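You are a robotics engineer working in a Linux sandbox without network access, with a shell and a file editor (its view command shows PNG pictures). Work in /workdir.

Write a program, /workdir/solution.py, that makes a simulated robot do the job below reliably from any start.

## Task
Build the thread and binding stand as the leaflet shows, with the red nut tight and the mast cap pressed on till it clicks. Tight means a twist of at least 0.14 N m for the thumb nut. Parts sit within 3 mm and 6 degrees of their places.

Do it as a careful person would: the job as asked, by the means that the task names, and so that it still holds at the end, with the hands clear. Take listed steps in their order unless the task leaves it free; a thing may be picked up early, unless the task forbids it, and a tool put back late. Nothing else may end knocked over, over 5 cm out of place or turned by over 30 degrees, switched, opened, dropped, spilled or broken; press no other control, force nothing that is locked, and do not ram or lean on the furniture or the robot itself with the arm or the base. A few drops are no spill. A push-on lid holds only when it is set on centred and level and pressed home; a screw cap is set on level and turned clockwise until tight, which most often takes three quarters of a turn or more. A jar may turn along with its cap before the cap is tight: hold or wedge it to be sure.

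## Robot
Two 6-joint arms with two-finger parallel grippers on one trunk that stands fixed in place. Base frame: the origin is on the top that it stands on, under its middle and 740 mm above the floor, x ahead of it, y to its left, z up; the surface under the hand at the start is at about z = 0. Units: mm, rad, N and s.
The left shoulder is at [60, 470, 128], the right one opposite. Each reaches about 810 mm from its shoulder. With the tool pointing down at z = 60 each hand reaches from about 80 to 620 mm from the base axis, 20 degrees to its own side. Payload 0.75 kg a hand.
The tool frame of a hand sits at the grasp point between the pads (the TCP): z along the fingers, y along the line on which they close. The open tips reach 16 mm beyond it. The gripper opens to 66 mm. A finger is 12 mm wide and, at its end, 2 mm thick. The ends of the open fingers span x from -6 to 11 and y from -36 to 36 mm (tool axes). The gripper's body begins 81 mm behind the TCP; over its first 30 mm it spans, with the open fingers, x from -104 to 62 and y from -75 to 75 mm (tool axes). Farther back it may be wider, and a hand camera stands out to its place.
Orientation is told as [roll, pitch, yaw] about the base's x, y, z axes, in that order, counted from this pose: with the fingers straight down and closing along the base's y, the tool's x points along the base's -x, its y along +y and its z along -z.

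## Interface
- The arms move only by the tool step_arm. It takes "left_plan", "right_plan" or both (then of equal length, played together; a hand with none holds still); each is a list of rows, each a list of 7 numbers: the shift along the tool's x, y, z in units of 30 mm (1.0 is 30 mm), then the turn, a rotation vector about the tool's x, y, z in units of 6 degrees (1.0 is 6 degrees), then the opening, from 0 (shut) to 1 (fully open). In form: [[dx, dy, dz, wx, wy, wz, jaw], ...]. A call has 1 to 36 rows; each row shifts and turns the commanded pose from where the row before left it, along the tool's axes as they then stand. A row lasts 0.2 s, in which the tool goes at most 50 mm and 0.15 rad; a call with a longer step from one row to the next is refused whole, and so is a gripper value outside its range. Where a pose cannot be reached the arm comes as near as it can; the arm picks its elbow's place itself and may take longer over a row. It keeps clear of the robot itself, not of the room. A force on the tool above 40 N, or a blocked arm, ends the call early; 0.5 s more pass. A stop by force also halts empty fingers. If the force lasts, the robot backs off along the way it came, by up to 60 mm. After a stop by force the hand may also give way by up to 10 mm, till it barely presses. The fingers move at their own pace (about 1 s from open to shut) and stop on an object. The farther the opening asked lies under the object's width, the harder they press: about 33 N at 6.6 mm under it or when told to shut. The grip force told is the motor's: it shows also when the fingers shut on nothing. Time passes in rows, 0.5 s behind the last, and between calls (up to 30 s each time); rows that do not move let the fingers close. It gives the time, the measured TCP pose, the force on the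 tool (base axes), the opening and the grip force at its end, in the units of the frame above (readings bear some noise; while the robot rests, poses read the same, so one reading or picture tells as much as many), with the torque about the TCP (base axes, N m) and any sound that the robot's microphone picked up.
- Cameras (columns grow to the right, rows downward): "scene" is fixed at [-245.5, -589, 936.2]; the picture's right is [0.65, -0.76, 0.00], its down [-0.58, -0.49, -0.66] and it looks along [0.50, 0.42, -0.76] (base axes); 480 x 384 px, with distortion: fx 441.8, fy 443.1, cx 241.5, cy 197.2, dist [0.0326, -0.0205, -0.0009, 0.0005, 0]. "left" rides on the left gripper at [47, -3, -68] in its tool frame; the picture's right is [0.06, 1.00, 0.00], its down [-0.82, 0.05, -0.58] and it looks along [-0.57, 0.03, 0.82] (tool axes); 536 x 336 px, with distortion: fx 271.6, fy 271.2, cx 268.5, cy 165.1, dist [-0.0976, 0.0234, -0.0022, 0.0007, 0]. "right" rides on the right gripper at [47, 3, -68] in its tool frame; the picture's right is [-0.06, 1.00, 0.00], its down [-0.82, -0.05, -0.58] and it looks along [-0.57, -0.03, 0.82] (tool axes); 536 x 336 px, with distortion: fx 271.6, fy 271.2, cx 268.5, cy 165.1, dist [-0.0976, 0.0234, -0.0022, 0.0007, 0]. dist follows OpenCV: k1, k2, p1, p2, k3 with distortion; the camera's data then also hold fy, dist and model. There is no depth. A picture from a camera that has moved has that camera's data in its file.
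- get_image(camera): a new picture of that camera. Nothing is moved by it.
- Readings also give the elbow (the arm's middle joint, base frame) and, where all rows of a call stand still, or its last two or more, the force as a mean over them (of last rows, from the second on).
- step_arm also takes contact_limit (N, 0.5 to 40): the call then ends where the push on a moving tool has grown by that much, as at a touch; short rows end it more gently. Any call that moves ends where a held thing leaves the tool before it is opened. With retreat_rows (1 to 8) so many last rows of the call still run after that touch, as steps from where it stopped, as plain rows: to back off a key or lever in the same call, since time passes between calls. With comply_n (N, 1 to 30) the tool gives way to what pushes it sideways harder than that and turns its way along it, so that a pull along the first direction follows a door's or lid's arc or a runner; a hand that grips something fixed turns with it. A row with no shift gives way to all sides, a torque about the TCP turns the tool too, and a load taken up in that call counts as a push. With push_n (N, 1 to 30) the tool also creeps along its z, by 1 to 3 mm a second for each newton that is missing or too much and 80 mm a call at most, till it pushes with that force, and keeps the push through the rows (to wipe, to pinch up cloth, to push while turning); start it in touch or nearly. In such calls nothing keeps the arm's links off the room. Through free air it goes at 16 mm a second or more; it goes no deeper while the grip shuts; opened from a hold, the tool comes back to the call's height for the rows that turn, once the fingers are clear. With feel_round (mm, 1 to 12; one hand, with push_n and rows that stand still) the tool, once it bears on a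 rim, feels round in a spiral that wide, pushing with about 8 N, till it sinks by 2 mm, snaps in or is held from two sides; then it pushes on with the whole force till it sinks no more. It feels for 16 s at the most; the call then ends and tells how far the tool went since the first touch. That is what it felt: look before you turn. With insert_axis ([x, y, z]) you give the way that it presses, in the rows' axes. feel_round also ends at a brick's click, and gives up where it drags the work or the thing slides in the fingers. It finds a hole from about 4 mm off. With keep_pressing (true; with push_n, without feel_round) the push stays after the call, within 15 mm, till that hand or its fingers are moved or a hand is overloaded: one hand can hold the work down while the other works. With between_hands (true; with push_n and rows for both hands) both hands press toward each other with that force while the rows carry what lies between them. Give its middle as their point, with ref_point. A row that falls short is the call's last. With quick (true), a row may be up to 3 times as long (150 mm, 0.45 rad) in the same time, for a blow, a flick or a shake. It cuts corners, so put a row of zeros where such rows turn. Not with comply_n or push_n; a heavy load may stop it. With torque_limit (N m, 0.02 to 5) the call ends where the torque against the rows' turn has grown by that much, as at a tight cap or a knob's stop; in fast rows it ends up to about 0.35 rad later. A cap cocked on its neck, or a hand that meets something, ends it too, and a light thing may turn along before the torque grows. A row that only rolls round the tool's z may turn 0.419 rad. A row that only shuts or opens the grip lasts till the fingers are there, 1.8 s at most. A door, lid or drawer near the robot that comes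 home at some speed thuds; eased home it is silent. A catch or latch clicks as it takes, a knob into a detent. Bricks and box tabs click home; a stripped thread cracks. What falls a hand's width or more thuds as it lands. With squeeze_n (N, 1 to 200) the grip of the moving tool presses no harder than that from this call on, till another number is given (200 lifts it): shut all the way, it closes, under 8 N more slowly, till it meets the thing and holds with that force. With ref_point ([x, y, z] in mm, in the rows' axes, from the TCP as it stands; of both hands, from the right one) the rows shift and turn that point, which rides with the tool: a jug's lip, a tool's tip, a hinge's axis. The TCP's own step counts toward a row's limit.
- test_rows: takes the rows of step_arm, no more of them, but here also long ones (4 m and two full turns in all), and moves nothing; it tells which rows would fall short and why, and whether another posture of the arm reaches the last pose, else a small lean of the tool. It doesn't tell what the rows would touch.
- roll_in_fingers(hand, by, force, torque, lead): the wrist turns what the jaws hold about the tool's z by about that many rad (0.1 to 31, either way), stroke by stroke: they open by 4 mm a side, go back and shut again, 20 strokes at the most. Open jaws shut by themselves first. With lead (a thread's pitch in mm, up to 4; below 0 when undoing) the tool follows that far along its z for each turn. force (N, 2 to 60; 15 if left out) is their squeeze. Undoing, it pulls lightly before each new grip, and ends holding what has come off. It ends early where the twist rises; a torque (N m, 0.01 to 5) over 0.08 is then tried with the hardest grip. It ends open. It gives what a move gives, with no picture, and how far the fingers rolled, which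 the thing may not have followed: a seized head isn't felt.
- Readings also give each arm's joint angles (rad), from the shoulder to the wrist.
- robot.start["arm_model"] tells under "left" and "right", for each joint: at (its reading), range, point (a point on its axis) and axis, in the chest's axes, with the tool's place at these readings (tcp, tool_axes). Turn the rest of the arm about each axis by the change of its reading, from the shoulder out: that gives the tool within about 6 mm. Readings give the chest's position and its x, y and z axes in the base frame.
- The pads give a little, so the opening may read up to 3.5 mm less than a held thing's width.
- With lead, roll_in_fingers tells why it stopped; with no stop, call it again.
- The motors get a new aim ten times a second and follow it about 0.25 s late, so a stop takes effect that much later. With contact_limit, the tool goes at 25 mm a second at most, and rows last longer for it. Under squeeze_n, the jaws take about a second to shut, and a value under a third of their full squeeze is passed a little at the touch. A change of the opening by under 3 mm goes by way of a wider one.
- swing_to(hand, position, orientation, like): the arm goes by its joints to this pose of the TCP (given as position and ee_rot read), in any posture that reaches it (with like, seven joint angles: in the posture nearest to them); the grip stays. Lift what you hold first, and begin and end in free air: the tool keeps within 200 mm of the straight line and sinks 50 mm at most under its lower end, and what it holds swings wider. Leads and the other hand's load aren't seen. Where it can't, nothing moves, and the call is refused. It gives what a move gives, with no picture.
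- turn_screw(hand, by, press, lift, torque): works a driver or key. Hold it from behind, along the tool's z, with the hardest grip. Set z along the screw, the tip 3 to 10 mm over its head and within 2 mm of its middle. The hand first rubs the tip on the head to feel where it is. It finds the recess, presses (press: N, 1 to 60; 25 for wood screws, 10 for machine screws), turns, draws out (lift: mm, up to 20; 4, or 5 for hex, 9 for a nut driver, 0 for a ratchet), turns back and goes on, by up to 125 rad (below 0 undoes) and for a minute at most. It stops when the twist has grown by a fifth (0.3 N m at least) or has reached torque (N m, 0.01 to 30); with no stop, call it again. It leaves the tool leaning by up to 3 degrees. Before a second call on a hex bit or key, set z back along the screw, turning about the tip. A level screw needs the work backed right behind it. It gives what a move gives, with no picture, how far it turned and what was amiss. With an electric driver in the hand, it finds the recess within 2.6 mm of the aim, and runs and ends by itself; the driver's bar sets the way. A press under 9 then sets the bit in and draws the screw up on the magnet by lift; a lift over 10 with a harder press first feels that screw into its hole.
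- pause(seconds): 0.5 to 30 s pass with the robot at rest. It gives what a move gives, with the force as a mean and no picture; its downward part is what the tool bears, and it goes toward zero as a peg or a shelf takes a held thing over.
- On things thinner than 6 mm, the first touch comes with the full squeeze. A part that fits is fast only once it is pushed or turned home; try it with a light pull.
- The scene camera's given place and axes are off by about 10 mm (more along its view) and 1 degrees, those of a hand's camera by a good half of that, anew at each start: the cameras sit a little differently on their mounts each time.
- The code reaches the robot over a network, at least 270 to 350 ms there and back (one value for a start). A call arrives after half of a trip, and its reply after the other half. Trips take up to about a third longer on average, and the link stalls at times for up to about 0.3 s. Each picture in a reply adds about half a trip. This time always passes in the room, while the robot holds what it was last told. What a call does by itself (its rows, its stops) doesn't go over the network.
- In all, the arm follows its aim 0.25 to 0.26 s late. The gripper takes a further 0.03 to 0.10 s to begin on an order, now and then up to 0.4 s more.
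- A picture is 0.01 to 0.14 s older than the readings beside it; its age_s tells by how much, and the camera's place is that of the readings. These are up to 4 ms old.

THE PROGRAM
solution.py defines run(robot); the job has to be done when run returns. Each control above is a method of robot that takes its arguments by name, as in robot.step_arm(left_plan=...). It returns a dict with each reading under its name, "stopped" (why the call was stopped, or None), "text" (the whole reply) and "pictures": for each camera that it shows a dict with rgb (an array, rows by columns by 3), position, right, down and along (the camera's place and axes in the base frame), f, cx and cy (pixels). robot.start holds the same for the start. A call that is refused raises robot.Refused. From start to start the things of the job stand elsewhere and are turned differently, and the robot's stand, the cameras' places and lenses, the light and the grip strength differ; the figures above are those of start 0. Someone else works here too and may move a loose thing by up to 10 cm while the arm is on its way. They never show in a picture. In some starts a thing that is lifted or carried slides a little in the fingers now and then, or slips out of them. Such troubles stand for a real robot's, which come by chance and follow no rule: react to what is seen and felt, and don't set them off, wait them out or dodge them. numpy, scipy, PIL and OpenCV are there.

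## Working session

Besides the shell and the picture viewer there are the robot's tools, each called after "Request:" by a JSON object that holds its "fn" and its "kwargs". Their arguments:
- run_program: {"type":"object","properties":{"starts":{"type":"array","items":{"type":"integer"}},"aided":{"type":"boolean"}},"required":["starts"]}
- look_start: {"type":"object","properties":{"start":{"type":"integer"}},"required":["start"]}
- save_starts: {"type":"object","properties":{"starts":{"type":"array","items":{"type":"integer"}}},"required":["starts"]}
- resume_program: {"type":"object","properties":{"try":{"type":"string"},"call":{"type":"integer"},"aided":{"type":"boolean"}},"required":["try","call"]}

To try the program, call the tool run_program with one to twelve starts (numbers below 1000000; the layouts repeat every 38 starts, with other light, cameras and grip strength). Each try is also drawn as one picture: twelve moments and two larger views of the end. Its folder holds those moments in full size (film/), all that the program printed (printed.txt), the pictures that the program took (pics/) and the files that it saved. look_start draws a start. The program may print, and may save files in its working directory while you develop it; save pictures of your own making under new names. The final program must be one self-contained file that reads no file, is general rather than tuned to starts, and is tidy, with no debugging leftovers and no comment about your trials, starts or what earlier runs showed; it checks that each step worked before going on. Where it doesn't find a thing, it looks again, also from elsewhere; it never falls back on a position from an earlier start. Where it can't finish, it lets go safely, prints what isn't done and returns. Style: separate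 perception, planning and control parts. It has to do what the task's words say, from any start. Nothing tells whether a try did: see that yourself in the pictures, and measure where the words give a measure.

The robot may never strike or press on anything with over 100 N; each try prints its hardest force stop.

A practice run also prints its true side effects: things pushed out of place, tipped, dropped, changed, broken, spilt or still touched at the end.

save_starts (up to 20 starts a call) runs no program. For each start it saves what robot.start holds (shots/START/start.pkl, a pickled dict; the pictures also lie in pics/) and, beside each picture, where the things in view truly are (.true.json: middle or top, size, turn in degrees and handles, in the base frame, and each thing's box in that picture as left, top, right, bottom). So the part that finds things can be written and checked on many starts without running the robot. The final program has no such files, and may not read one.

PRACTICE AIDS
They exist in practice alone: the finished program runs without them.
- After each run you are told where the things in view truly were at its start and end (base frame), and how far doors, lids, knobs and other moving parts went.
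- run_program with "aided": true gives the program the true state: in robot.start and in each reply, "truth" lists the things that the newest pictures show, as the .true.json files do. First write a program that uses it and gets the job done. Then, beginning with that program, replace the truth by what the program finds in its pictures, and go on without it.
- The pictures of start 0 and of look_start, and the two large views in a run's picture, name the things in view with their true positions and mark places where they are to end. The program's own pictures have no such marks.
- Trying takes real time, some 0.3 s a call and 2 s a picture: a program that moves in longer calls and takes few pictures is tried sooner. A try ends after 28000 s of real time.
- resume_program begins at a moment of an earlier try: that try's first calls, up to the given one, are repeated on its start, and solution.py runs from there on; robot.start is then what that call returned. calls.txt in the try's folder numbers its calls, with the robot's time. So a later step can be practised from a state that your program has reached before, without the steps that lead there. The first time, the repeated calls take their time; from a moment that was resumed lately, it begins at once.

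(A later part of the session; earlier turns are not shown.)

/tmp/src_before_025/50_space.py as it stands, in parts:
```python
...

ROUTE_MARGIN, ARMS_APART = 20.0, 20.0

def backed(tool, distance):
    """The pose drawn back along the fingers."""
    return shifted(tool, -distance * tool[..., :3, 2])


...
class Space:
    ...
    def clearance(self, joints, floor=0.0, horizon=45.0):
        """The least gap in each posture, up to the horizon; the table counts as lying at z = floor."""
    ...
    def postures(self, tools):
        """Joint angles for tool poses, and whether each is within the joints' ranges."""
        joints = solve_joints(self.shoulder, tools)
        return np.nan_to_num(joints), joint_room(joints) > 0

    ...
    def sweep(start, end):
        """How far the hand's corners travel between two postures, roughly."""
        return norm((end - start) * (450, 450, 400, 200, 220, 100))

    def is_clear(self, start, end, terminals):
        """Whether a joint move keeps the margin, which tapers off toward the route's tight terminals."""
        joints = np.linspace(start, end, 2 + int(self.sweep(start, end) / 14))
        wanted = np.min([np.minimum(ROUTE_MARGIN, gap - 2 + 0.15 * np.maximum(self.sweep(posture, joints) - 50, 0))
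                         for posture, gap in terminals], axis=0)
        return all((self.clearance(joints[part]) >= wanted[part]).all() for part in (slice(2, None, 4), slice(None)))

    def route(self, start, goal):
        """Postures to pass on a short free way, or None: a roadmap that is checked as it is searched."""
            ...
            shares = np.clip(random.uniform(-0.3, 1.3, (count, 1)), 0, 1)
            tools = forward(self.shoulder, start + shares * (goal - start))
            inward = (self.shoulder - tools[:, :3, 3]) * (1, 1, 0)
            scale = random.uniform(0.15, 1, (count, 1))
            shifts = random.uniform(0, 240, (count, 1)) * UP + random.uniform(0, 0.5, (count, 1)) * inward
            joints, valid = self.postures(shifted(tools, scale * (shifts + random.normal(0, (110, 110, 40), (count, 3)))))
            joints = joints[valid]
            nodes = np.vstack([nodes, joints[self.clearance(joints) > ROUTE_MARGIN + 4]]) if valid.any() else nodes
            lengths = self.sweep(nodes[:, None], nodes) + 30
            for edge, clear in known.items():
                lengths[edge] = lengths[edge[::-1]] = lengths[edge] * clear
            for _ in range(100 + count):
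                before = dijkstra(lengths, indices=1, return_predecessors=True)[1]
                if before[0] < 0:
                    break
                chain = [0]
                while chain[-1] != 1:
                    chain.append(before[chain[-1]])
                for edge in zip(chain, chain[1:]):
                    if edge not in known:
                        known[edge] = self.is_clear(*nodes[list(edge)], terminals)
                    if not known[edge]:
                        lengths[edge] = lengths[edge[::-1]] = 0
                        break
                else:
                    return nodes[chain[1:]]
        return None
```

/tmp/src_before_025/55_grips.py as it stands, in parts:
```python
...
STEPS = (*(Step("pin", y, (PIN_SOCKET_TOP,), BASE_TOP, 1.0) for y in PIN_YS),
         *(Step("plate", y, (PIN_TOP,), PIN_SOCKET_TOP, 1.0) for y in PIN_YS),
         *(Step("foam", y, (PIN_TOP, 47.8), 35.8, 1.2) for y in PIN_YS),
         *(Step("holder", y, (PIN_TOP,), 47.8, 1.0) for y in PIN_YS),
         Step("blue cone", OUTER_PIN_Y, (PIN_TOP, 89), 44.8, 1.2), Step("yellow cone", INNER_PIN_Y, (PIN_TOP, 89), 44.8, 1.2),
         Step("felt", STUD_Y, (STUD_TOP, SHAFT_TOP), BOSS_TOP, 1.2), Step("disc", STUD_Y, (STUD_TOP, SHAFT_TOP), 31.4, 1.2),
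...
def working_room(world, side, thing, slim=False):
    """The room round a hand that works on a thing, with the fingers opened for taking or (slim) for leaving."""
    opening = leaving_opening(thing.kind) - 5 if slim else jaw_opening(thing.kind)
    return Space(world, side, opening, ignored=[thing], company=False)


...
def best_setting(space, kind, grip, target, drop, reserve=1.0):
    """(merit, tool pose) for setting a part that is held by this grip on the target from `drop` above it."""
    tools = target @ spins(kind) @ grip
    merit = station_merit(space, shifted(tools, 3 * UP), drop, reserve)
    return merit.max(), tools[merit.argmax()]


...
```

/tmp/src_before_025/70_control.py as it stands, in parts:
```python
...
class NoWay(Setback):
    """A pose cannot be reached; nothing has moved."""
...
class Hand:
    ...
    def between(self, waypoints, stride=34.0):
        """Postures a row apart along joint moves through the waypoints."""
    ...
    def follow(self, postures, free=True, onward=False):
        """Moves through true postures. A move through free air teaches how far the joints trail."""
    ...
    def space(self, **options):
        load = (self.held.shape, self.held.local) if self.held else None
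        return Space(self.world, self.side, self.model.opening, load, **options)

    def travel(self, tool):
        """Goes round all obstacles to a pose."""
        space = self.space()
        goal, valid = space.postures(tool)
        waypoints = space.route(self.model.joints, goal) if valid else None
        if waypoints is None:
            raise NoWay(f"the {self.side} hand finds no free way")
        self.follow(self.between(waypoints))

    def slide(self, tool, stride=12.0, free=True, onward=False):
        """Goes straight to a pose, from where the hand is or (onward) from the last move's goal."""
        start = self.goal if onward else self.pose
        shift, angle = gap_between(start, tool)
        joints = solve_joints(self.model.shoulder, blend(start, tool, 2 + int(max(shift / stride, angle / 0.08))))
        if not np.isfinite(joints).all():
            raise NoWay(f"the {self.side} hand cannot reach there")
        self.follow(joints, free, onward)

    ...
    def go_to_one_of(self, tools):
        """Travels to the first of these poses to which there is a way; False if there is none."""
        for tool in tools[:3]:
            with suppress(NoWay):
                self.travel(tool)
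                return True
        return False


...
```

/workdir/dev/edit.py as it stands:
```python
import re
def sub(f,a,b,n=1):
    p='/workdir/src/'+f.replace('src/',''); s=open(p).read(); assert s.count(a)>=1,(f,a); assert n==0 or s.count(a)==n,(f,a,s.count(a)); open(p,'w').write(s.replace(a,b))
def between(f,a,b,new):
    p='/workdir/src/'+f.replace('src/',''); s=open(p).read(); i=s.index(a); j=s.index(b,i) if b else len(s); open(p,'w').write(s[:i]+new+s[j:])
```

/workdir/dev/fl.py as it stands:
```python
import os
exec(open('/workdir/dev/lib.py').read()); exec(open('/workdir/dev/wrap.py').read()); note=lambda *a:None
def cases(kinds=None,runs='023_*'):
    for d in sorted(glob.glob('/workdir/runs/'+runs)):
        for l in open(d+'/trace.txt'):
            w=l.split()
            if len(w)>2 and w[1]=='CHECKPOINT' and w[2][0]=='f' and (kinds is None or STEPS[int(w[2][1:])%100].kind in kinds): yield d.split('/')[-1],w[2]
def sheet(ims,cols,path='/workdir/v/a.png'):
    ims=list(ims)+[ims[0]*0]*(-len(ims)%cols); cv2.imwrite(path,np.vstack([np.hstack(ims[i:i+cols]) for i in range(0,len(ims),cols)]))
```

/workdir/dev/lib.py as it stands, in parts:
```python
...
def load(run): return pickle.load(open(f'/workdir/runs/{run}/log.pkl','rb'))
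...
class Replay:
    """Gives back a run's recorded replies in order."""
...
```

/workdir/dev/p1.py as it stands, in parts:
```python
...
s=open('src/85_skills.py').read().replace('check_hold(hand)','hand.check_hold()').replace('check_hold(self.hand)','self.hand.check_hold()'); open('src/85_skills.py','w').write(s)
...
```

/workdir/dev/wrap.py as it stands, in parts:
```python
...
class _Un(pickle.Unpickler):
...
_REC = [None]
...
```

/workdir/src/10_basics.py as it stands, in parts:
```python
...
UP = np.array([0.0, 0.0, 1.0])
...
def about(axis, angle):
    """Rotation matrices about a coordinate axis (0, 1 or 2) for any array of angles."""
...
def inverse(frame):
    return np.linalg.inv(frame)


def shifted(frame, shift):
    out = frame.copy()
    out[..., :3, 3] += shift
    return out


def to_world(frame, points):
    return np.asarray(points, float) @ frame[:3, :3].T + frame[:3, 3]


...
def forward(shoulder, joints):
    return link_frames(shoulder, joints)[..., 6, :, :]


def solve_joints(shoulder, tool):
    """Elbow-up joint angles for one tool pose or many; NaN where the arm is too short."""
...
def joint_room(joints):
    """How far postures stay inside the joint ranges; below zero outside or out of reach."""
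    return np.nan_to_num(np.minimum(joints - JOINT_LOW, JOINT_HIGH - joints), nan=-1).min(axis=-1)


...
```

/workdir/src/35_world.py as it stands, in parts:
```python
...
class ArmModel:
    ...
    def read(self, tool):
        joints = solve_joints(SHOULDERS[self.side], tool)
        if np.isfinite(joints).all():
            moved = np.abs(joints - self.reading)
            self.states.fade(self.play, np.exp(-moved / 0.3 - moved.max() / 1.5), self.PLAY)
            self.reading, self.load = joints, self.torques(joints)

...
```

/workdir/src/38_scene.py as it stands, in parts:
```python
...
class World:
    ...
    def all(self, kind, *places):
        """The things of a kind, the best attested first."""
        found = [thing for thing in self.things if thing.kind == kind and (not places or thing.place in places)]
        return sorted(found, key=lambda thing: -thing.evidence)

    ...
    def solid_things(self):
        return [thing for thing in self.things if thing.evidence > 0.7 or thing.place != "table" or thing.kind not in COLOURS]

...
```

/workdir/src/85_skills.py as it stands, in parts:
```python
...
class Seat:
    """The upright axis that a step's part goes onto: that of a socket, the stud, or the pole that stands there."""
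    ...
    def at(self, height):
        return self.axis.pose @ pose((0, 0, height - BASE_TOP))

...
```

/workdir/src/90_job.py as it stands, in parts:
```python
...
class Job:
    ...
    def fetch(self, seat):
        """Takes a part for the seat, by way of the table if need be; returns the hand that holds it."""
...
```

```bash
cd /workdir && cat dev/lib.py dev/wrap.py exp/tools.py exp/e7.py; cat src/80_survey.py src/58_views.py
```

```text
import glob,pickle,json,sys,time
sys.path.insert(0,'/workdir')
for f in sorted(glob.glob('/workdir/src/[0-9]*.py')): exec(compile(open(f).read(),f,'exec'))
from mont import mont
np.set_printoptions(precision=2,suppress=True,linewidth=200)
KIND={'spool pin':'pin','cone plate':'plate','foam ring':'foam','cone holder':'holder','blue thread cone':'blue cone','yellow thread cone':'yellow cone','felt brake ring':'felt','reel disc':'disc','small binding roll':'roll','brass collar':'collar','square mast':'mast','guide arm':'guide'}
def truth(s): return [(KIND[t['name']],np.array([*t['centre'][:2],t['foot_top_z'][0]]),np.radians(t['yaw']+90)) for t in json.load(open(f'/workdir/shots/{s%38}/pics/000_scene.true.json'))['things']]
def load(run): return pickle.load(open(f'/workdir/runs/{run}/log.pkl','rb'))
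def overlay(pic,fits,k=2):
    im=cv2.resize(np.clip(pic.image,0,255).astype(np.uint8)[...,::-1],None,fx=k,fy=k,interpolation=cv2.INTER_CUBIC)
    for c in cv2.findContours(pic.blocked,cv2.RETR_LIST,cv2.CHAIN_APPROX_NONE)[0]: cv2.polylines(im,[c*k],True,(0,200,0))
    for f,ok,label in fits:
        if not len(f.local): continue
        U=pic.project(to_world(f.frame,f.local))
        for u in U: cv2.circle(im,tuple(((u+.5)*k*16-8).astype(int)),9,(255,0,255) if ok else (0,0,255),-1,cv2.LINE_AA,4)
        cv2.putText(im,label,tuple((U.mean(0)*k+[8,-8]).astype(int)),0,.4,(255,0,0),1)
    return im
def pics_of(log):
    out=[]
    for r in log:
        if 'left_opening' in r and 'right_opening' in r: last=r
        for h,d in r['pictures'].items():
            if h!='scene': out.append(Picture(h,d,last[h+'_opening'],arm_at(last,OTHER[h])))
    return out
def show(pic,k=1): return overlay(pic,[(f,ok,'%s %.2f %.0f'%(n,f.support,f.surprise)) for f,ok,n in pic.fits],k)
def stream(path):
    f=open(path,'rb')
    while 1:
        try: yield pickle.load(f)
        except EOFError: return
def calls(run): return stream(f'/workdir/runs/{run}/calls.pkl')
class Replay:
    """Gives back a run's recorded replies in order."""
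    class Refused(Exception): pass
    def __init__(s,run):
        s.it=calls(run); s.start=next(s.it)[3]; s.n=0
    def __getattr__(s,name):
        def call(**kw):
            n,nm,k,r=next(s.it); s.n=n; assert nm==name,(n,nm,name); return r
        return call

def arm_at(r,side):
    c,rad=arm_balls(link_frames(SHOULDERS[side],solve_joints(SHOULDERS[side],tool_reading(r,side))),np.vstack([HAND_BALLS,finger_balls(66)])); return Balls(c[0],rad)
def survey_log(run):
    import os
    if os.path.exists(f'/workdir/runs/{run}/log.pkl'): return load(run)
    return [r for n,nm,k,r in calls(run) if n<=39]


# ---- development wrapper: logs calls, saves checkpoints, resumes ----
import pickle, sys, time, types, traceback
np.set_printoptions(precision=2, suppress=True, linewidth=200)
class _Un(pickle.Unpickler):
    def find_class(s, m, n): return globals()[n] if m == 'sol' else super().find_class(m, n)
    def persistent_load(s, k): return _REC[0] if k == 'robot' else SHAPES[k]
class _Pk(pickle.Pickler):
    def persistent_id(s, o):
        if isinstance(o, Rec): return 'robot'
        if isinstance(o, Shape): return next((k for k, v in SHAPES.items() if v is o), None)
_REC = [None]
class Rec:
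    def __init__(s, robot, n=0):
        s.r, s.n, s.start, s.Refused = robot, n, robot.start, robot.Refused; _REC[0] = s
        s.f = open('calls.pkl', 'wb'); s.t = open('trace.txt', 'w'); s.put('start', {}, robot.start)
    def put(s, name, kw, r):
        pickle.dump((s.n, name, kw, r), s.f); s.f.flush()
    def __getattr__(s, name):
        def call(**kw):
            s.n += 1
            try: r = getattr(s.r, name)(**kw)
            except s.Refused as e: s.put(name, kw, {'refused': str(e)}); note('REFUSED', name, e); raise
            s.put(name, kw, r); return r
        return call
def note(*a):
    r = _REC[0]; print(r.n, *[round(float(x), 3) if isinstance(x, (float, np.floating)) else x for x in a], file=r.t, flush=True)
def checkpoint(job, name):
    m = sys.modules.setdefault('sol', types.ModuleType('sol'))
    for k, v in list(globals().items()):
        if isinstance(v, type) and v.__module__ in (globals().get('__name__'), 'builtins', 'sol') and k[0] != '_' and v.__qualname__ == k:
            v.__module__ = 'sol'; setattr(m, k, v)
    _Pk(open('ck_%s.pkl' % name, 'wb')).dump((_REC[0].n, job)); note('CHECKPOINT', name, 'cpu', time.process_time())
def restore(run, name):
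    n, job = _Un(open('/workdir/runs/%s/ck_%s.pkl' % (run, name), 'rb')).load()
    if _REC[0]: _REC[0].n = n
    return job
_follow=Hand.follow
def follow(self,postures,free=True,onward=False):
    q0=self.model.joints; b=self.bias.copy(); _follow(self,postures,free,onward); e=self.model.joints-postures[-1]
    d=self.pose[:3,3]-forward(self.model.shoulder,postures[-1])[:3,3]
    pickle.dump((self.side,q0,np.array(postures),self.sense.copy(),b,self.model.load,e,free and (self.held.kind if self.held else 'none')),open('moves.pkl','ab'))
    note('   move',self.side,len(postures),'err',d,'F',self.reply[self.side+'_ft_force'],self.model.opening)
Hand.follow=follow
def look(self,*subjects):
    p=self.picture(); seen=self.world.absorb(p,subjects); n=_REC[0].n
    cv2.imwrite('o_%03d.jpg'%n,show(p,2)); held=[(t.kind,t.local[:3,3],t.local[:2,2]*57) for t in self.world.things if t.place=='hand']
    note('   look',self.side,len(seen),'failed',[k for f,ok,k in p.fits if not ok and k[:3]!='new'],[k for f,ok,k in p.fits if ok and k[:3]=='new'],*(held[0] if held else ()))
    return seen
Hand.look=look
_ti=Hand.take_in
def take_in(self,r):
    odd=[l for l in r['text'].split('\n') if l.split(':')[0] not in r and l.strip()]
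    if odd or r['stopped']: note('  TEXT',r['stopped'],'|'.join(odd)[:500])
    return _ti(self,r)
Hand.take_in=take_in
def overlay(pic,fits,k=2):
    im=cv2.resize(np.clip(pic.image,0,255).astype(np.uint8)[...,::-1],None,fx=k,fy=k,interpolation=cv2.INTER_CUBIC)
    for f,ok,label in fits:
        if not len(f.local): continue
        U=pic.project(to_world(f.frame,f.local))
        for u in U[::2]: cv2.circle(im,tuple(((u+.5)*k*16-8).astype(int)),12,(255,0,255) if ok else (0,0,255),-1,cv2.LINE_AA,4)
        cv2.putText(im,label,tuple((U.mean(0)*k+[8,-8]).astype(int)),0,.5,(255,0,0),1)
    return im
def show(pic,k=1): return overlay(pic,[(f,ok,'%s %.2f %.0f'%(n,f.support,f.surprise)) for f,ok,n in pic.fits if ok or n[:3]!='new'],k)
exec(open('/workdir/exp/e8.py').read().split('def run')[0])
def run(robot):
    robot=Rec(robot)
    try:
        if RESUME: job=restore(*RESUME)
        else:
            job=Job(robot); job.done=0; job.start=0; survey(job.world,list(job.hands.values())); checkpoint(job,'0'); note('start',job.start,job.world.walls,[(k,[round(float(t.evidence),1) for t in job.world.all(k)]) for k in SHAPES if job.world.all(k)])
        for i in (UNTIL.get(job.start,range(19)) if isinstance(UNTIL,dict) else range(UNTIL)):
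            if i<job.done: continue
            note('=====',i,STEPS[i].kind); job.carry_out(STEPS[i]); job.done=i+1; checkpoint(job,str(job.done))
        job.clear_hands()
        print('all done')
    except Exception as e: note('CRASH',traceback.format_exc()); print('crash',repr(e)[:100])


# ======================================================================================
# Control 2: looking round
# ======================================================================================

# heading toward the robot's middle (degrees), distance from the shoulder, height, lean, further yaw (degrees)
SURVEY_VIEWS = ((55, 300, 320, -0.2, 0), (55, 290, 300, 0, 45), (55, 290, 300, -0.1, -45), (60, 310, 270, -0.35, 0),
                (100, 222, 310, -0.36, 0), (65, 212, 310, -0.38, 0), (25, 200, 310, -0.38, 0), (3, 220, 320, -0.2, 30),
                (12, 220, 320, -0.2, -40), (35, 290, 320, -0.2, -40), (35, 350, 320, 0.2, -40), (55, 330, 320, 0.1, 0))
SURVEY_JAWS = (1, 1, 1, 1, 1, 1, 0.6, 1, 1, 1, 0.25, 1)
REST_VIEW = (10, 230, 300, -0.2, 0)


def view_pose(side, heading, distance, height, lean, yaw):
    inward = -np.sign(SHOULDERS[side][1])
    heading, yaw = inward * math.radians(heading), inward * math.radians(yaw)
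    spot = SHOULDERS[side][:2] + distance * np.array([math.cos(heading), math.sin(heading)])
    return pose((*spot, height), tool_rotation(heading + yaw, lean))


def rest(hand):
    """Takes the hand out of the other's way, and renews its command there."""
    tool = view_pose(hand.side, *REST_VIEW)
    if gap_between(hand.pose, tool)[0] > 30:
        hand.travel(tool)
        hand.resync()


def leave_start(hand):
    """Backs the hand toward its shoulder and up, clear of whatever stands near it."""
    outward = (hand.pose[:3, 3] - hand.model.shoulder) * (1, 1, 0)
    distance = norm(outward)
    tool = shifted(hand.pose, -outward / distance * max(15, distance - 450))
    tool[2, 3] = max(tool[2, 3], 285)
    hand.slide(tool, 30, free=False)
    hand.slide(pose(hand.model.shoulder * (1, 1, 0) + outward / distance * 280 + 320 * UP,
                    tool_rotation(math.atan2(outward[1], outward[0]), -0.1)), 30, free=False)
    hand.resync()


def survey(world, hands):
    """Looks at the table from high up with both hands, and finds the things and the arms' errors."""
    pictures = []
    for hand in hands:
        leave_start(hand)
    for view, jaw in zip(SURVEY_VIEWS, SURVEY_JAWS):
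        for hand in hands:
            hand.jaw = jaw
        move_together(hands, [solve_joints(SHOULDERS[hand.side], view_pose(hand.side, *view)) for hand in hands])
        pictures += [hand.picture() for hand in hands]
    for first in (0, 1):
        for jaw in sorted(set(SURVEY_JAWS), reverse=True):
            world.calibrate_fingers([picture for picture, used in zip(pictures[first::2], SURVEY_JAWS) if used == jaw])
    for find, least in ((world.find_leaflet, 1.2), (world.find_rack, 2.2), (world.find_walls, 0)):
        for picture in pictures:
            world.absorb(picture)
        for picture in pictures:
            world.aim(picture)
        find(pictures)
        world.things = [thing for thing in world.things if thing.evidence > least or thing.kind not in COLOURS]


# ======================================================================================
# Planning 3: where to look from
# ======================================================================================

CAMERA_LEAN, OFF_AXIS = math.radians(35), math.radians(12)
SIDE_VIEW = {"dips": (18, 28, 40, 52), "distances": (150, 185, 230, 290, 370)}
TOP_VIEW = {"dips": (58, 68, 80), "distances": (270, 330, 400)}


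def vantages(world, side, points, subjects, dips, distances, avoid=(), keep_off=()):
    """Tool poses, best first, from which a hand's camera sees the points past everything but the subjects.
    Sight lines along the directions in `avoid` add little and rank low; `keep_off` are poses
    that the other hand must stay free to take."""
    heading, dip, distance = (grid.ravel() for grid in np.meshgrid(np.radians(np.arange(0, 360, 15)), np.radians(dips), distances))
    sights = np.c_[np.cos(dip) * np.cos(heading), np.cos(dip) * np.sin(heading), -np.sin(dip)]
    eyes = points.mean(axis=0) - sights * distance[:, None]
    rotations = tool_rotation(heading, np.pi / 2 - dip + OFF_AXIS - CAMERA_LEAN)
    tools = pose(eyes - rotations @ world.arms[side].mount[:3, 3], rotations)
    space = Space(world, side, FULL_OPENING)
    other = world.arms[OTHER[side]]
    standing = space.other
    space.other = other.balls([other.joints, *(solve_joints(other.shoulder, tool) for tool in keep_off)])
    joints = solve_joints(space.shoulder, tools)
    valid = np.flatnonzero(joint_room(joints) > 0.08)
    valid = valid[space.clearance(joints[valid]) > ROUTE_MARGIN + 4] if len(valid) else valid
    merit = -distance / 120 - dip - 0.15 * (np.abs(joints[:, 5]) + 2 * np.abs(joints[:, 3]))
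    for direction in avoid:
        likeness = sights @ direction / np.cos(dip)
        merit -= 2 * likeness ** 2 + 0.6 * likeness * (not subjects)
    blockers = [(thing.shape, thing.pose) for thing in world.solid_things() if thing not in subjects]
    blockers += [*world.fixtures, (standing, np.eye(4))]
    clutter = [(shape, frame) for shape, frame in blockers[:-1] if subjects and shape.high[2] > 60]
    valid, ranked = valid[np.argsort(-merit[valid])], []
    for i in valid[:60]:
        hidden = np.any([shape.hides(to_local(frame, points), to_local(frame, eyes[i]), margin=-0.5)
                         for shape, frame in blockers], axis=0)
        backed_by = np.any([0 * hidden] + [shape.hides(to_local(frame, points), to_local(frame, eyes[i]), -8, (-3.0, 0.0))
                                           for shape, frame in clutter], axis=0)
        ranked.append((merit[i] - 5 * hidden.mean() - 1.2 * backed_by.mean(), tools[i]))
        if merit[i] <= max(option[0] for option in ranked):
            break
    return [tool for _, tool in sorted(ranked, key=lambda option: -option[0])]
```

```bash
cd /workdir && cat src/35_world.py; sed -n 1,176p src/10_basics.py
```

```text
# ======================================================================================
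# Perception 2: one Kalman filter for the arms' reading errors and the poses of all things
# ======================================================================================

SHOULDERS = {"left": np.array([60.0, 470.0, 128.0]), "right": np.array([60.0, -470.0, 128.0])}
OTHER = {"left": "right", "right": "left"}


def tool_reading(reply, side):
    return pose(reply[side + "_position"], Rotation.from_euler("xyz", reply[side + "_ee_rot"]).as_matrix() @ TOOL_DOWN)


class Filter:
    def __init__(self):
        self.mean, self.spread = np.zeros(0), np.zeros((0, 0))

    def add(self, deviations):
        part = slice(len(self.mean), len(self.mean) + len(deviations))
        self.mean = np.pad(self.mean, (0, len(deviations)))
        self.spread = np.pad(self.spread, (0, len(deviations)))
        self.forget(part, deviations)
        return part

    def forget(self, part, deviations):
        self.spread[part, :] = self.spread[:, part] = 0
        self.loosen(part, deviations)

    def loosen(self, part, deviations):
        self.spread[part, part] += np.diag(np.square(deviations))

    def fade(self, part, kept, deviations):
        """Lets states drift back toward zero with the given standing deviations."""
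        self.mean[part] *= kept
        self.spread[part, :] *= kept[:, None]
        self.spread[:, part] *= kept
        self.loosen(part, deviations * np.sqrt(1 - kept ** 2))

    def measure(self, rates, weight, pull):
        """Takes in a measurement in information form; rates tell how the states change it."""
        cross = self.spread @ rates.T
        gain = cross @ np.linalg.inv(np.eye(len(weight)) + weight @ rates @ cross)
        self.mean = self.mean + gain @ pull
        self.spread = self.spread - gain @ weight @ cross.T
        self.spread = (self.spread + self.spread.T) / 2


class Body:
    """Something with a pose that hangs, with six error states, on a parent (None: the table)."""

    def __init__(self, states, parent, local, deviations):
        self.states, self.part = states, states.add(deviations)
        self.parent, self.anchor = parent, local

    def hang(self, parent, local, deviations):
        self.parent, self.anchor = parent, local
        self.states.mean[self.part] = 0
        self.states.forget(self.part, deviations)

    def pass_to(self, parent, deviations):
        """Changes the parent where the body stands, and keeps what is known about it."""
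        where, rates = self.pose, self.rates()
        self.parent, self.anchor = parent, (where if parent is None else inverse(parent.pose) @ where)
        self.states.mean[self.part] = 0
        change = np.eye(len(self.states.mean))
        change[self.part] = np.linalg.solve(self.rates()[:, self.part], rates - (parent.rates() if parent else 0))
        self.states.spread = change @ self.states.spread @ change.T
        self.states.loosen(self.part, deviations)

    def shake(self, frame, deviations):
        """Allows that the body has moved by so much along and about the axes of a frame."""
        twists = twist_at(-frame[:3, 3]) @ np.kron(np.eye(2), frame[:3, :3]) * deviations
        errors = np.linalg.solve(self.rates()[:, self.part], twists)
        self.states.spread[self.part, self.part] += errors @ errors.T

    def move_to(self, frame):
        """Puts the body at a pose and leaves the doubt about it as it is."""
        self.anchor = inverse(self.parent.pose) @ frame if self.parent else frame
        self.states.mean[self.part] = 0

    @property
    def local(self):
        error = self.states.mean[self.part]
        return self.anchor @ pose(error[:3], turn(error[3:]))

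    @property
    def pose(self):
        return self.parent.pose @ self.local if self.parent else self.local

    @property
    def position(self):
        return self.pose[:3, 3]

    def rates(self):
        """Twist of the body per unit of each state."""
        rates = self.parent.rates() if self.parent else np.zeros((6, len(self.states.mean)))
        where = self.pose
        axes = where[:3, :3] @ turn(-self.states.mean[self.part][3:])
        rates[:, self.part] = twist_at(-where[:3, 3]) @ np.kron(np.eye(2), axes)
        return rates


class ArmModel:
    """Where an arm truly is: its readings plus joint offsets, flex under weight, play and a shifted foot."""

    OFFSETS = np.array([0.012, 0.008, 0.007, 0.04, 0.03, 0.045])
    FLEX = np.array([1e-4, 0.0015, 0.002, 0.005, 0.004, 0.004])
    PLAY = np.array([0.0012, 0.0012, 0.0018, 0.004, 0.004, 0.004])

    def __init__(self, states, side, reply):
        self.states, self.side = states, side
        self.offsets, self.flex, self.play = (states.add(d) for d in (self.OFFSETS, self.FLEX, self.PLAY))
        self.foot = states.add([6, 4, 3])
        states.mean[self.flex][4] = -0.005
        self.reading = solve_joints(SHOULDERS[side], tool_reading(reply, side))
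        self.load = self.torques(self.reading)
        self.cache = (None, None)
        self.mount = inverse(tool_reading(reply, side)) @ Picture(side, reply["pictures"][side]).told
        self.camera = Body(states, self, self.mount, [4, 4.5, 7.5, 0.008, 0.008, 0.007])
        self.opening, self.angles = reply[side + "_opening"], reply[side + "_joint angles"]

    def torques(self, joints, push=0.0):
        return joint_loads(link_frames(SHOULDERS[self.side], joints), push)

    def read(self, tool):
        joints = solve_joints(SHOULDERS[self.side], tool)
        if np.isfinite(joints).all():
            moved = np.abs(joints - self.reading)
            self.states.fade(self.play, np.exp(-moved / 0.3 - moved.max() / 1.5), self.PLAY)
            self.reading, self.load = joints, self.torques(joints)

    def errors(self, load):
        mean = self.states.mean
        return mean[self.offsets] + mean[self.play] + mean[self.flex] * load

    @property
    def joints(self):
        return self.reading + self.errors(self.load)

    @property
    def shoulder(self):
        return SHOULDERS[self.side] + self.states.mean[self.foot]

    @property
    def frames(self):
        shoulder, joints = self.shoulder, self.joints
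        key = (*shoulder, *joints)
        if key != self.cache[0]:
            self.cache = (key, link_frames(shoulder, joints))
        return self.cache[1]

    @property
    def pose(self):
        return self.frames[6]

    def rates(self):
        rates, twists = np.zeros((6, len(self.states.mean))), joint_twists(self.frames)
        rates[:, self.offsets] = rates[:, self.play] = twists
        rates[:, self.flex] = twists * self.load
        rates[:3, self.foot] = np.eye(3)
        return rates

    def balls(self, postures=None):
        frames = self.frames if postures is None else link_frames(self.shoulder, np.nan_to_num(postures))
        centres, radii = arm_balls(frames, np.vstack([HAND_BALLS, finger_balls(self.opening)]))
        return Balls(centres.reshape(-1, 3), np.tile(radii, len(centres)))
"""Builds the thread and binding stand with two arms.

Perception fits the parts' shapes to the hand cameras' pictures and keeps all poses, with the arms'
reading errors, in one Kalman filter. Planning chooses grips, routes and viewpoints. Control moves the
hands: one threads a part on while the other watches, and each step is checked before the next.
"""
import math
from collections import namedtuple
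from contextlib import suppress
from copy import copy
from functools import lru_cache, reduce
from itertools import permutations

import cv2
import numpy as np
from scipy.sparse.csgraph import dijkstra
from scipy.spatial.distance import cdist
from scipy.spatial.transform import Rotation

# ======================================================================================
# Geometry and kinematics (mm and rad; poses are 4 x 4 matrices in the base frame)
# ======================================================================================

UP = np.array([0.0, 0.0, 1.0])
TOOL_DOWN = np.diag([-1.0, 1.0, -1.0])


def turn(vector):
    return cv2.Rodrigues(np.asarray(vector, float))[0]


def turn_vector(rotation):
    return Rotation.from_matrix(rotation).as_rotvec()


def about(axis, angle):
    """Rotation matrices about a coordinate axis (0, 1 or 2) for any array of angles."""
    angle = np.asarray(angle, float)
    i, j = (axis + 1) % 3, (axis + 2) % 3
    out = np.zeros(angle.shape + (3, 3))
    out[..., axis, axis] = 1
    out[..., i, i] = out[..., j, j] = np.cos(angle)
    out[..., j, i] = np.sin(angle)
    out[..., i, j] = -out[..., j, i]
    return out


def pose(position=(0, 0, 0), rotation=np.eye(3)):
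    position = np.asarray(position, float)
    out = np.zeros(np.broadcast_shapes(position.shape[:-1], rotation.shape[:-2]) + (4, 4))
    out[..., :3, :3], out[..., :3, 3], out[..., 3, 3] = rotation, position, 1
    return out


def inverse(frame):
    return np.linalg.inv(frame)


def shifted(frame, shift):
    out = frame.copy()
    out[..., :3, 3] += shift
    return out


def to_world(frame, points):
    return np.asarray(points, float) @ frame[:3, :3].T + frame[:3, 3]


def to_local(frame, points):
    return (points - frame[:3, 3]) @ frame[:3, :3]


def skew(v):
    return np.array([[0, -v[2], v[1]], [v[2], 0, -v[0]], [-v[1], v[0], 0]])


def twist_at(point):
    """Carries a twist from the base's origin to a point."""
    return np.block([[np.eye(3), -skew(point)], [np.zeros((3, 3)), np.eye(3)]])


def norm(vectors):
    return np.linalg.norm(vectors, axis=-1)


def wrap(angle, period=2 * np.pi):
    return (angle + period / 2) % period - period / 2


def yaw_of(frame):
    return math.atan2(frame[1, 0] - frame[0, 1], frame[0, 0] + frame[1, 1])


def tilt_of(frame):
    return math.acos(np.clip(frame[2, 2], -1, 1))


def tool_rotation(heading, lean=0.0):
    """Fingers down and closing across the heading; a positive lean points them forward."""
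    return about(2, heading) @ about(1, -np.asarray(lean)) @ TOOL_DOWN


def blend(start, end, steps):
    """Poses along the straight line from start (left out) to end."""
    share = np.arange(1, steps + 1)[:, None] / steps
    vector = turn_vector(start[:3, :3].T @ end[:3, :3])
    return pose(start[:3, 3] + share * (end[:3, 3] - start[:3, 3]),
                start[:3, :3] @ Rotation.from_rotvec(share * vector).as_matrix())


def gap_between(start, end):
    """Distance and angle between two poses."""
    return norm(end[:3, 3] - start[:3, 3]), norm(turn_vector(start[:3, :3].T @ end[:3, :3]))


UPPER_ARM = np.array([59.55, 0.0, 300.0])
FOREARM = 300.0
HAND = 199.75
JOINT_LOW = np.array([-3.0, -1.75, 0.33, -2.9, 0.22, -2.95])
JOINT_HIGH = np.array([3.0, 1.17, 3.0, 2.9, 2.12, 2.95])
JOINT_AXES = (2, 1, 1, 2, 1, 2)


def link_frames(shoulder, joints):
    """Poses of the six links and of the TCP, for one posture or many."""
    joints = np.asarray(joints, float)
    offsets = (shoulder, (0, 0, 0), UPPER_ARM, (0, 0, FOREARM), (0, 0, 0), (0, 0, 0))
    frames = [np.eye(4)]
    for i, axis in enumerate(JOINT_AXES):
        frames.append(frames[-1] @ pose(offsets[i], about(axis, joints[..., i])))
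    frames.append(frames[-1] @ pose((0, 0, HAND)))
    return np.stack(frames[1:], axis=-3)


def forward(shoulder, joints):
    return link_frames(shoulder, joints)[..., 6, :, :]


def solve_joints(shoulder, tool):
    """Elbow-up joint angles for one tool pose or many; NaN where the arm is too short."""
    wrist = tool[..., :3, 3] - HAND * tool[..., :3, 2] - shoulder
    waist = np.arctan2(wrist[..., 1], wrist[..., 0])
    upper, crank = norm(UPPER_ARM), math.atan2(UPPER_ARM[0], UPPER_ARM[2])
    cosine = (norm(wrist) ** 2 - upper ** 2 - FOREARM ** 2) / (2 * upper * FOREARM)
    bend = np.arccos(np.where(np.abs(cosine) <= 1, cosine, np.nan))
    lift = (np.arctan2(norm(wrist[..., :2]), wrist[..., 2]) - crank
            - np.arctan2(FOREARM * np.sin(bend), upper + FOREARM * np.cos(bend)))
    rest = np.swapaxes(about(2, waist) @ about(1, lift + bend + crank), -1, -2) @ tool[..., :3, :3]
    return np.stack([waist, lift, bend + crank, np.arctan2(rest[..., 1, 2], rest[..., 0, 2]),
                     np.arccos(np.clip(rest[..., 2, 2], -1, 1)),
                     np.arctan2(rest[..., 2, 1], -rest[..., 2, 0])], axis=-1)


def joint_room(joints):
    """How far postures stay inside the joint ranges; below zero outside or out of reach."""
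    return np.nan_to_num(np.minimum(joints - JOINT_LOW, JOINT_HIGH - joints), nan=-1).min(axis=-1)


def joint_twists(frames):
    """Twist (shift of the origin, turn) of everything behind each joint, per rad: 6 x 6."""
    axes = np.array([frames[i, :3, axis] for i, axis in enumerate(JOINT_AXES)])
    return np.hstack([np.cross(frames[:6, :3, 3], axes), axes]).T


LINK_WEIGHTS = ((1, 7.85, (42, 0, 214)), (2, 3.14, (0, 0, 105)), (3, 4.02, (0, 0, -50)),
                (4, 1.18, (0, 0, 45)), (5, 6.38, (-12, 0, 85)))


def joint_loads(frames, push=0.0):
    """Torque on each joint, in N m, from the arm's weight and from the hand pushing down with so many N."""
    twists = joint_twists(frames)
    torques = np.zeros(6)
    for link, weight, centre in (*LINK_WEIGHTS, (6, -push, (0, 0, 20))):
        rise = twists[2] + np.cross(twists[3:].T, to_world(frames[link], centre))[:, 2]
        torques[:link + 1] -= 1e-3 * weight * rise[:link + 1]
    return torques
```

```bash
cd /workdir && export OMP_NUM_THREADS=1 OPENBLAS_NUM_THREADS=1 && cat > dev/r56.py <<'EOF'
exec(open('/workdir/dev/fl.py').read())
def resume(run,name):
    rp=Replay(run); _REC[0]=rp
    n,job=_Un(open('/workdir/runs/%s/ck_%s.pkl'%(run,name),'rb')).load()
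    while rp.n<n: rp.n=next(rp.it)[0]
    return job
os.chdir('/tmp')
if __name__=='__main__':
    job=resume('027_start56','16'); w=job.world
    seat=Seat(w,STEPS[16]); hand=job.fetch(seat)
    thing=hand.held; target=seat.at(STEPS[16].seat)
    merit,tool=best_setting(working_room(w,hand.side,thing,slim=True),'mast',inverse(thing.local),target,seat.drop,0)
    print(merit,tool,seat.drop,'\nhand',hand.pose,hand.model.joints)
    sp=hand.space(); goal,valid=sp.postures(shifted(tool,seat.drop*UP)); print(goal,valid, sp.clearance(np.array([hand.model.joints,goal])))
    print(w.walls,[(t.kind,t.place,t.position) for t in w.solid_things()])
    t=time.time(); r=sp.route(hand.model.joints,goal); print(r,time.time()-t)
    for name,q in (('start',hand.model.joints),('goal',goal)):
      T=forward(sp.shoulder,q)
      for back,rise in ((0,0),(0,15),(0,30),(0,50),(0,70),(0,100),(0,130),(0,160),(35,0),(75,0),(30,40)):
        j=solve_joints(sp.shoulder,shifted(backed(T,back),rise*UP)); print(name,back,rise,j,joint_room(j),sp.clearance(np.nan_to_num(j)[None]))
EOF
python dev/r56.py
```

```text
-0.6255181079190056 [[  0.     1.     0.   336.78]
 [  0.87   0.    -0.5  -12.34]
 [ -0.5    0.01  -0.87 202.85]
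 [  0.     0.     0.     1.  ]] 50.0 
hand [[ -0.85   0.21   0.48 498.23]
 [  0.18   0.98  -0.1   87.5 ]
 [ -0.49  -0.    -0.87 241.25]
 [  0.     0.     0.     1.  ]] [-0.8   0.56  0.79  0.28  1.35 -0.59]
[-0.93  0.44  0.96 -0.31  1.32  0.66] True [13.86 21.  ]
[np.float64(800.0), np.float64(-792.4790270080664)] [('base', 'stand', array([336.95, -97.59,  -0.01])), ('cap', 'table', array([ 184.15, -123.38,    0.02])), ('guide', 'table', array([ 445.33, -219.27,   -0.01])), ('leaflet', 'table', array([ 575., -195.,    0.])), ('rack', 'table', array([498.91,  85.32,   0.  ])), ('mast', 'hand', array([499.34,  86.54,  53.32])), ('socket', 'stand', array([336.88,  47.38,  14.91])), ('socket', 'stand', array([336.97, -76.88,  15.  ])), ('mast socket', 'stand', array([337.12, -14.78,  14.93])), ('stud', 'stand', array([ 336.95, -220.32,   14.92])), ('pin', 'stand', array([336.93,  47.67,  14.98])), ('pin', 'stand', array([336.96, -76.73,  15.05])), ('plate', 'stand', array([337.23,  47.88,  32.98])), ('plate', 'stand', array([337.02, -77.21,  33.1 ])), ('foam', 'stand', array([336.64,  48.67,  36.3 ])), ('foam', 'stand', array([337.12, -77.65,  36.32])), ('holder', 'stand', array([337.22,  47.64,  47.93])), ('holder', 'stand', array([337.44, -77.11,  48.06])), ('blue cone', 'stand', array([338.37,  46.81,  45.71])), ('yellow cone', 'stand', array([338.81, -77.09,  45.45])), ('felt', 'stand', array([ 337.25, -220.37,   23.64])), ('disc', 'stand', array([ 337.21, -220.34,   31.76])), ('roll', 'stand', array([ 336.97, -220.3 ,   34.82])), ('disc', 'stand', array([ 337.21, -220.24,   56.4 ])), ('collar', 'stand', array([ 337.36, -220.53,   72.09])), ('nut', 'stand', array([ 336.89, -220.51,   85.29]))]
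None 8.57563853263855
start 0 0 [-0.8   0.56  0.79  0.28  1.35 -0.59] 0.4583060910779387 [13.86]
start 0 15 [-0.8   0.59  0.7   0.28  1.42 -0.57] 0.36576833677433856 [28.86]
start 0 30 [-0.8   0.63  0.58  0.28  1.5  -0.55] 0.24729748699733017 [43.86]
start 0 50 [-0.8   0.77  0.23  0.28  1.69 -0.49] -0.09675924529582908 [45.]
start 0 70 [-0.8  nan  nan  nan  nan  nan] -1.0 [45.]
start 0 100 [-0.8  nan  nan  nan  nan  nan] -1.0 [45.]
start 0 130 [-0.8  nan  nan  nan  nan  nan] -1.0 [45.]
start 0 160 [-0.8  nan  nan  nan  nan  nan] -1.0 [45.]
start 35 0 [-0.82  0.53  0.75  0.29  1.44 -0.58] 0.41670047811315875 [44.28]
start 75 0 [-0.84  0.51  0.66  0.3   1.55 -0.57] 0.33010707793557886 [45.]
start 30 40 [-0.82  0.69  0.31  0.29  1.69 -0.51] -0.015899942974130166 [45.]
goal 0 0 [-0.93  0.44  0.96 -0.31  1.32  0.66] 0.6328963908706939 [21.]
goal 0 15 [-0.93  0.45  0.89 -0.31  1.37  0.64] 0.5581047440501548 [23.41]
goal 0 30 [-0.93  0.47  0.8  -0.3   1.44  0.62] 0.4715433960307163 [25.02]
goal 0 50 [-0.93  0.52  0.66 -0.3   1.53  0.59] 0.32674019777427704 [27.16]
goal 0 70 [-0.93  0.6   0.43 -0.3   1.67  0.54] 0.0962497278721558 [29.31]
goal 0 100 [-0.93   nan   nan   nan   nan   nan] -1.0 [45.]
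goal 0 130 [-0.93   nan   nan   nan   nan   nan] -1.0 [45.]
goal 0 160 [-0.93   nan   nan   nan   nan   nan] -1.0 [45.]
goal 35 0 [-0.91  0.4   0.92 -0.31  1.4   0.65] 0.5862334891995364 [7.63]
goal 75 0 [-0.88  0.38  0.83 -0.32  1.51  0.64] 0.5026459720669401 [-1.]
goal 30 40 [-0.91  0.48  0.66 -0.31  1.57  0.59] 0.32613396787511445 [13.94]
```

```bash
cd /workdir && export OMP_NUM_THREADS=1 OPENBLAS_NUM_THREADS=1 && cp -r src /tmp/src_before_028 && grep -n "ROUTE_MARGIN" src/*.py && cat > /tmp/e.py <<'EOF'
import sys; sys.path.insert(0,'/workdir/dev')
from edit import *
f='/workdir/src/50_space.py'
s=open(f).read()
a=s.index('    def is_clear(self, start, end, terminals):'); b=s.index('            lengths = self.sweep(nodes[:, None], nodes) + 30')
s=s[:a]+'''    def is_clear(self, start, end, terminals, margin):
        """Whether a joint move keeps the margin, which tapers off toward the route's tight terminals."""
        joints = np.linspace(start, end, 2 + int(self.sweep(start, end) / 14))
        wanted = np.min([np.minimum(margin, gap - 2 + 0.15 * np.maximum(self.sweep(posture, joints) - 50, 0))
                         for posture, gap in terminals], axis=0)
        return all((self.clearance(joints[part]) >= wanted[part]).all() for part in (slice(2, None, 4), slice(None)))

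    def stepping_stones(self, start, goal, margin):
        """Batches of postures for a roadmap: ways out of both ends, then more and more scattered ones."""
        ends, random = forward(self.shoulder, np.array([start, goal])), np.random.default_rng(0)
        joints, valid = self.postures(np.array([shifted(backed(end, back), rise * UP) for end in ends
                                                for back, rise in ((0, 30), (0, 70), (35, 0), (75, 0), (30, 40))]))
        tucked = [(end[0], lift, bend, 0, 1.7, end[5]) for end in (start, goal) for lift, bend in ((-0.15, 1.45), (0.15, 0.95))]
        yield np.vstack([joints[valid], tucked])
        sideways = np.array([shifted(end, about(2, heading) @ (90, 0, rise)) for end in ends
                             for heading in np.arange(16) * np.pi / 8 for rise in (10, 40)])
        for count, further in ((80, sideways[:0]), (300, sideways)):
            shares = np.clip(random.uniform(-0.3, 1.3, (count, 1)), 0, 1)
            tools = forward(self.shoulder, start + shares * (goal - start))
            inward = (self.shoulder - tools[:, :3, 3]) * (1, 1, 0)
            scale = random.uniform(0.15, 1, (count, 1))
            shifts = random.uniform(0, 240, (count, 1)) * UP + random.uniform(0, 0.5, (count, 1)) * inward
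            tools = shifted(tools, scale * (shifts + random.normal(0, (110, 110, 40), (count, 3))))
            joints, valid = self.postures(np.concatenate([tools, further]))
            yield joints[valid & (self.clearance(joints) > margin + 4)]

    def route(self, start, goal, margin):
        """Postures to pass on a short free way, or None: a roadmap that is checked as it is searched."""
        nodes, known = np.array([start, goal]), {}
        terminals = list(zip(nodes, self.clearance(nodes)))
        for stage, stones in enumerate(self.stepping_stones(start, goal, margin)):
            nodes = np.vstack([nodes, stones])
'''+s[b:]
s=s.replace('for _ in range(100 + count):','for _ in range(100 * 2 ** stage):').replace('self.is_clear(*nodes[list(edge)], terminals)','self.is_clear(*nodes[list(edge)], terminals, margin)')
s=s.replace('ROUTE_MARGIN, ARMS_APART = 20.0, 20.0','ROUTE_MARGIN, NARROW_MARGIN, ARMS_APART = 20.0, 11.0, 20.0')
open(f,'w').write(s)
f='/workdir/src/70_control.py'
s=open(f).read()
a=s.index('    def travel(self, tool):'); b=s.index('    def slide(')
s=s[:a]+'''    def travel(self, tool, margins=(ROUTE_MARGIN, NARROW_MARGIN)):
        """Goes round all obstacles to a pose, with the first margin that leaves a way."""
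        space = self.space()
        goal, valid = space.postures(tool)
        for margin in margins if valid else ():
            waypoints = space.route(self.model.joints, goal, margin)
            if waypoints is not None:
                return self.follow(self.between(waypoints))
        raise NoWay(f"the {self.side} hand finds no free way")

'''+s[b:]
s=s.replace('''                self.travel(tool)
                return True''','''                self.travel(tool, [ROUTE_MARGIN])
                return True''')
open(f,'w').write(s)
EOF
python /tmp/e.py && cat > /tmp/t.py <<'EOF'
__name__='x'
exec(open('/workdir/dev/r56.py').read())
job=resume('027_start56','16'); w=job.world
seat=Seat(w,STEPS[16]); hand=job.fetch(seat)
thing=hand.held; target=seat.at(STEPS[16].seat)
merit,tool=best_setting(working_room(w,hand.side,thing,slim=True),'mast',inverse(thing.local),target,seat.drop,0)
sp=hand.space(); goal,valid=sp.postures(shifted(tool,seat.drop*UP))
for m in (20,15,11):
    t=time.time(); r=sp.route(hand.model.joints,goal,m); print(m,None if r is None else [to_world(forward(sp.shoulder,q)@thing.local,[0,0,0]) for q in r],time.time()-t)
    if r is not None: print(sp.clearance(np.array(hand.between(r))))
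EOF
python /tmp/t.py
```

```text
src/50_space.py:7:ROUTE_MARGIN, ARMS_APART = 20.0, 20.0
src/50_space.py:67:        wanted = np.min([np.minimum(ROUTE_MARGIN, gap - 2 + 0.15 * np.maximum(self.sweep(posture, joints) - 50, 0))
src/50_space.py:88:            nodes = np.vstack([nodes, joints[self.clearance(joints) > ROUTE_MARGIN + 4]]) if valid.any() else nodes
src/58_views.py:27:    valid = valid[space.clearance(joints[valid]) > ROUTE_MARGIN + 4] if len(valid) else valid
20 None 10.047081470489502
15 [array([372.41,  -1.63,  93.79]), array([337.12, -14.78,  64.93])] 0.9541523456573486
[14.24 15.07 17.33 23.88 28.77 34.79 41.9  37.09 29.27 23.07 18.85 16.87 17.23 19.9  19.9  19.24 20.37 21.  ]
11 [array([337.12, -14.78, 134.93]), array([337.12, -14.78,  64.93])] 0.337937593460083
[17.4  21.33 27.91 37.98 45.   45.   35.02 25.22 17.88 13.83 13.53 16.62 22.24 29.31 29.31 25.17 21.02 20.68 21.  ]
```

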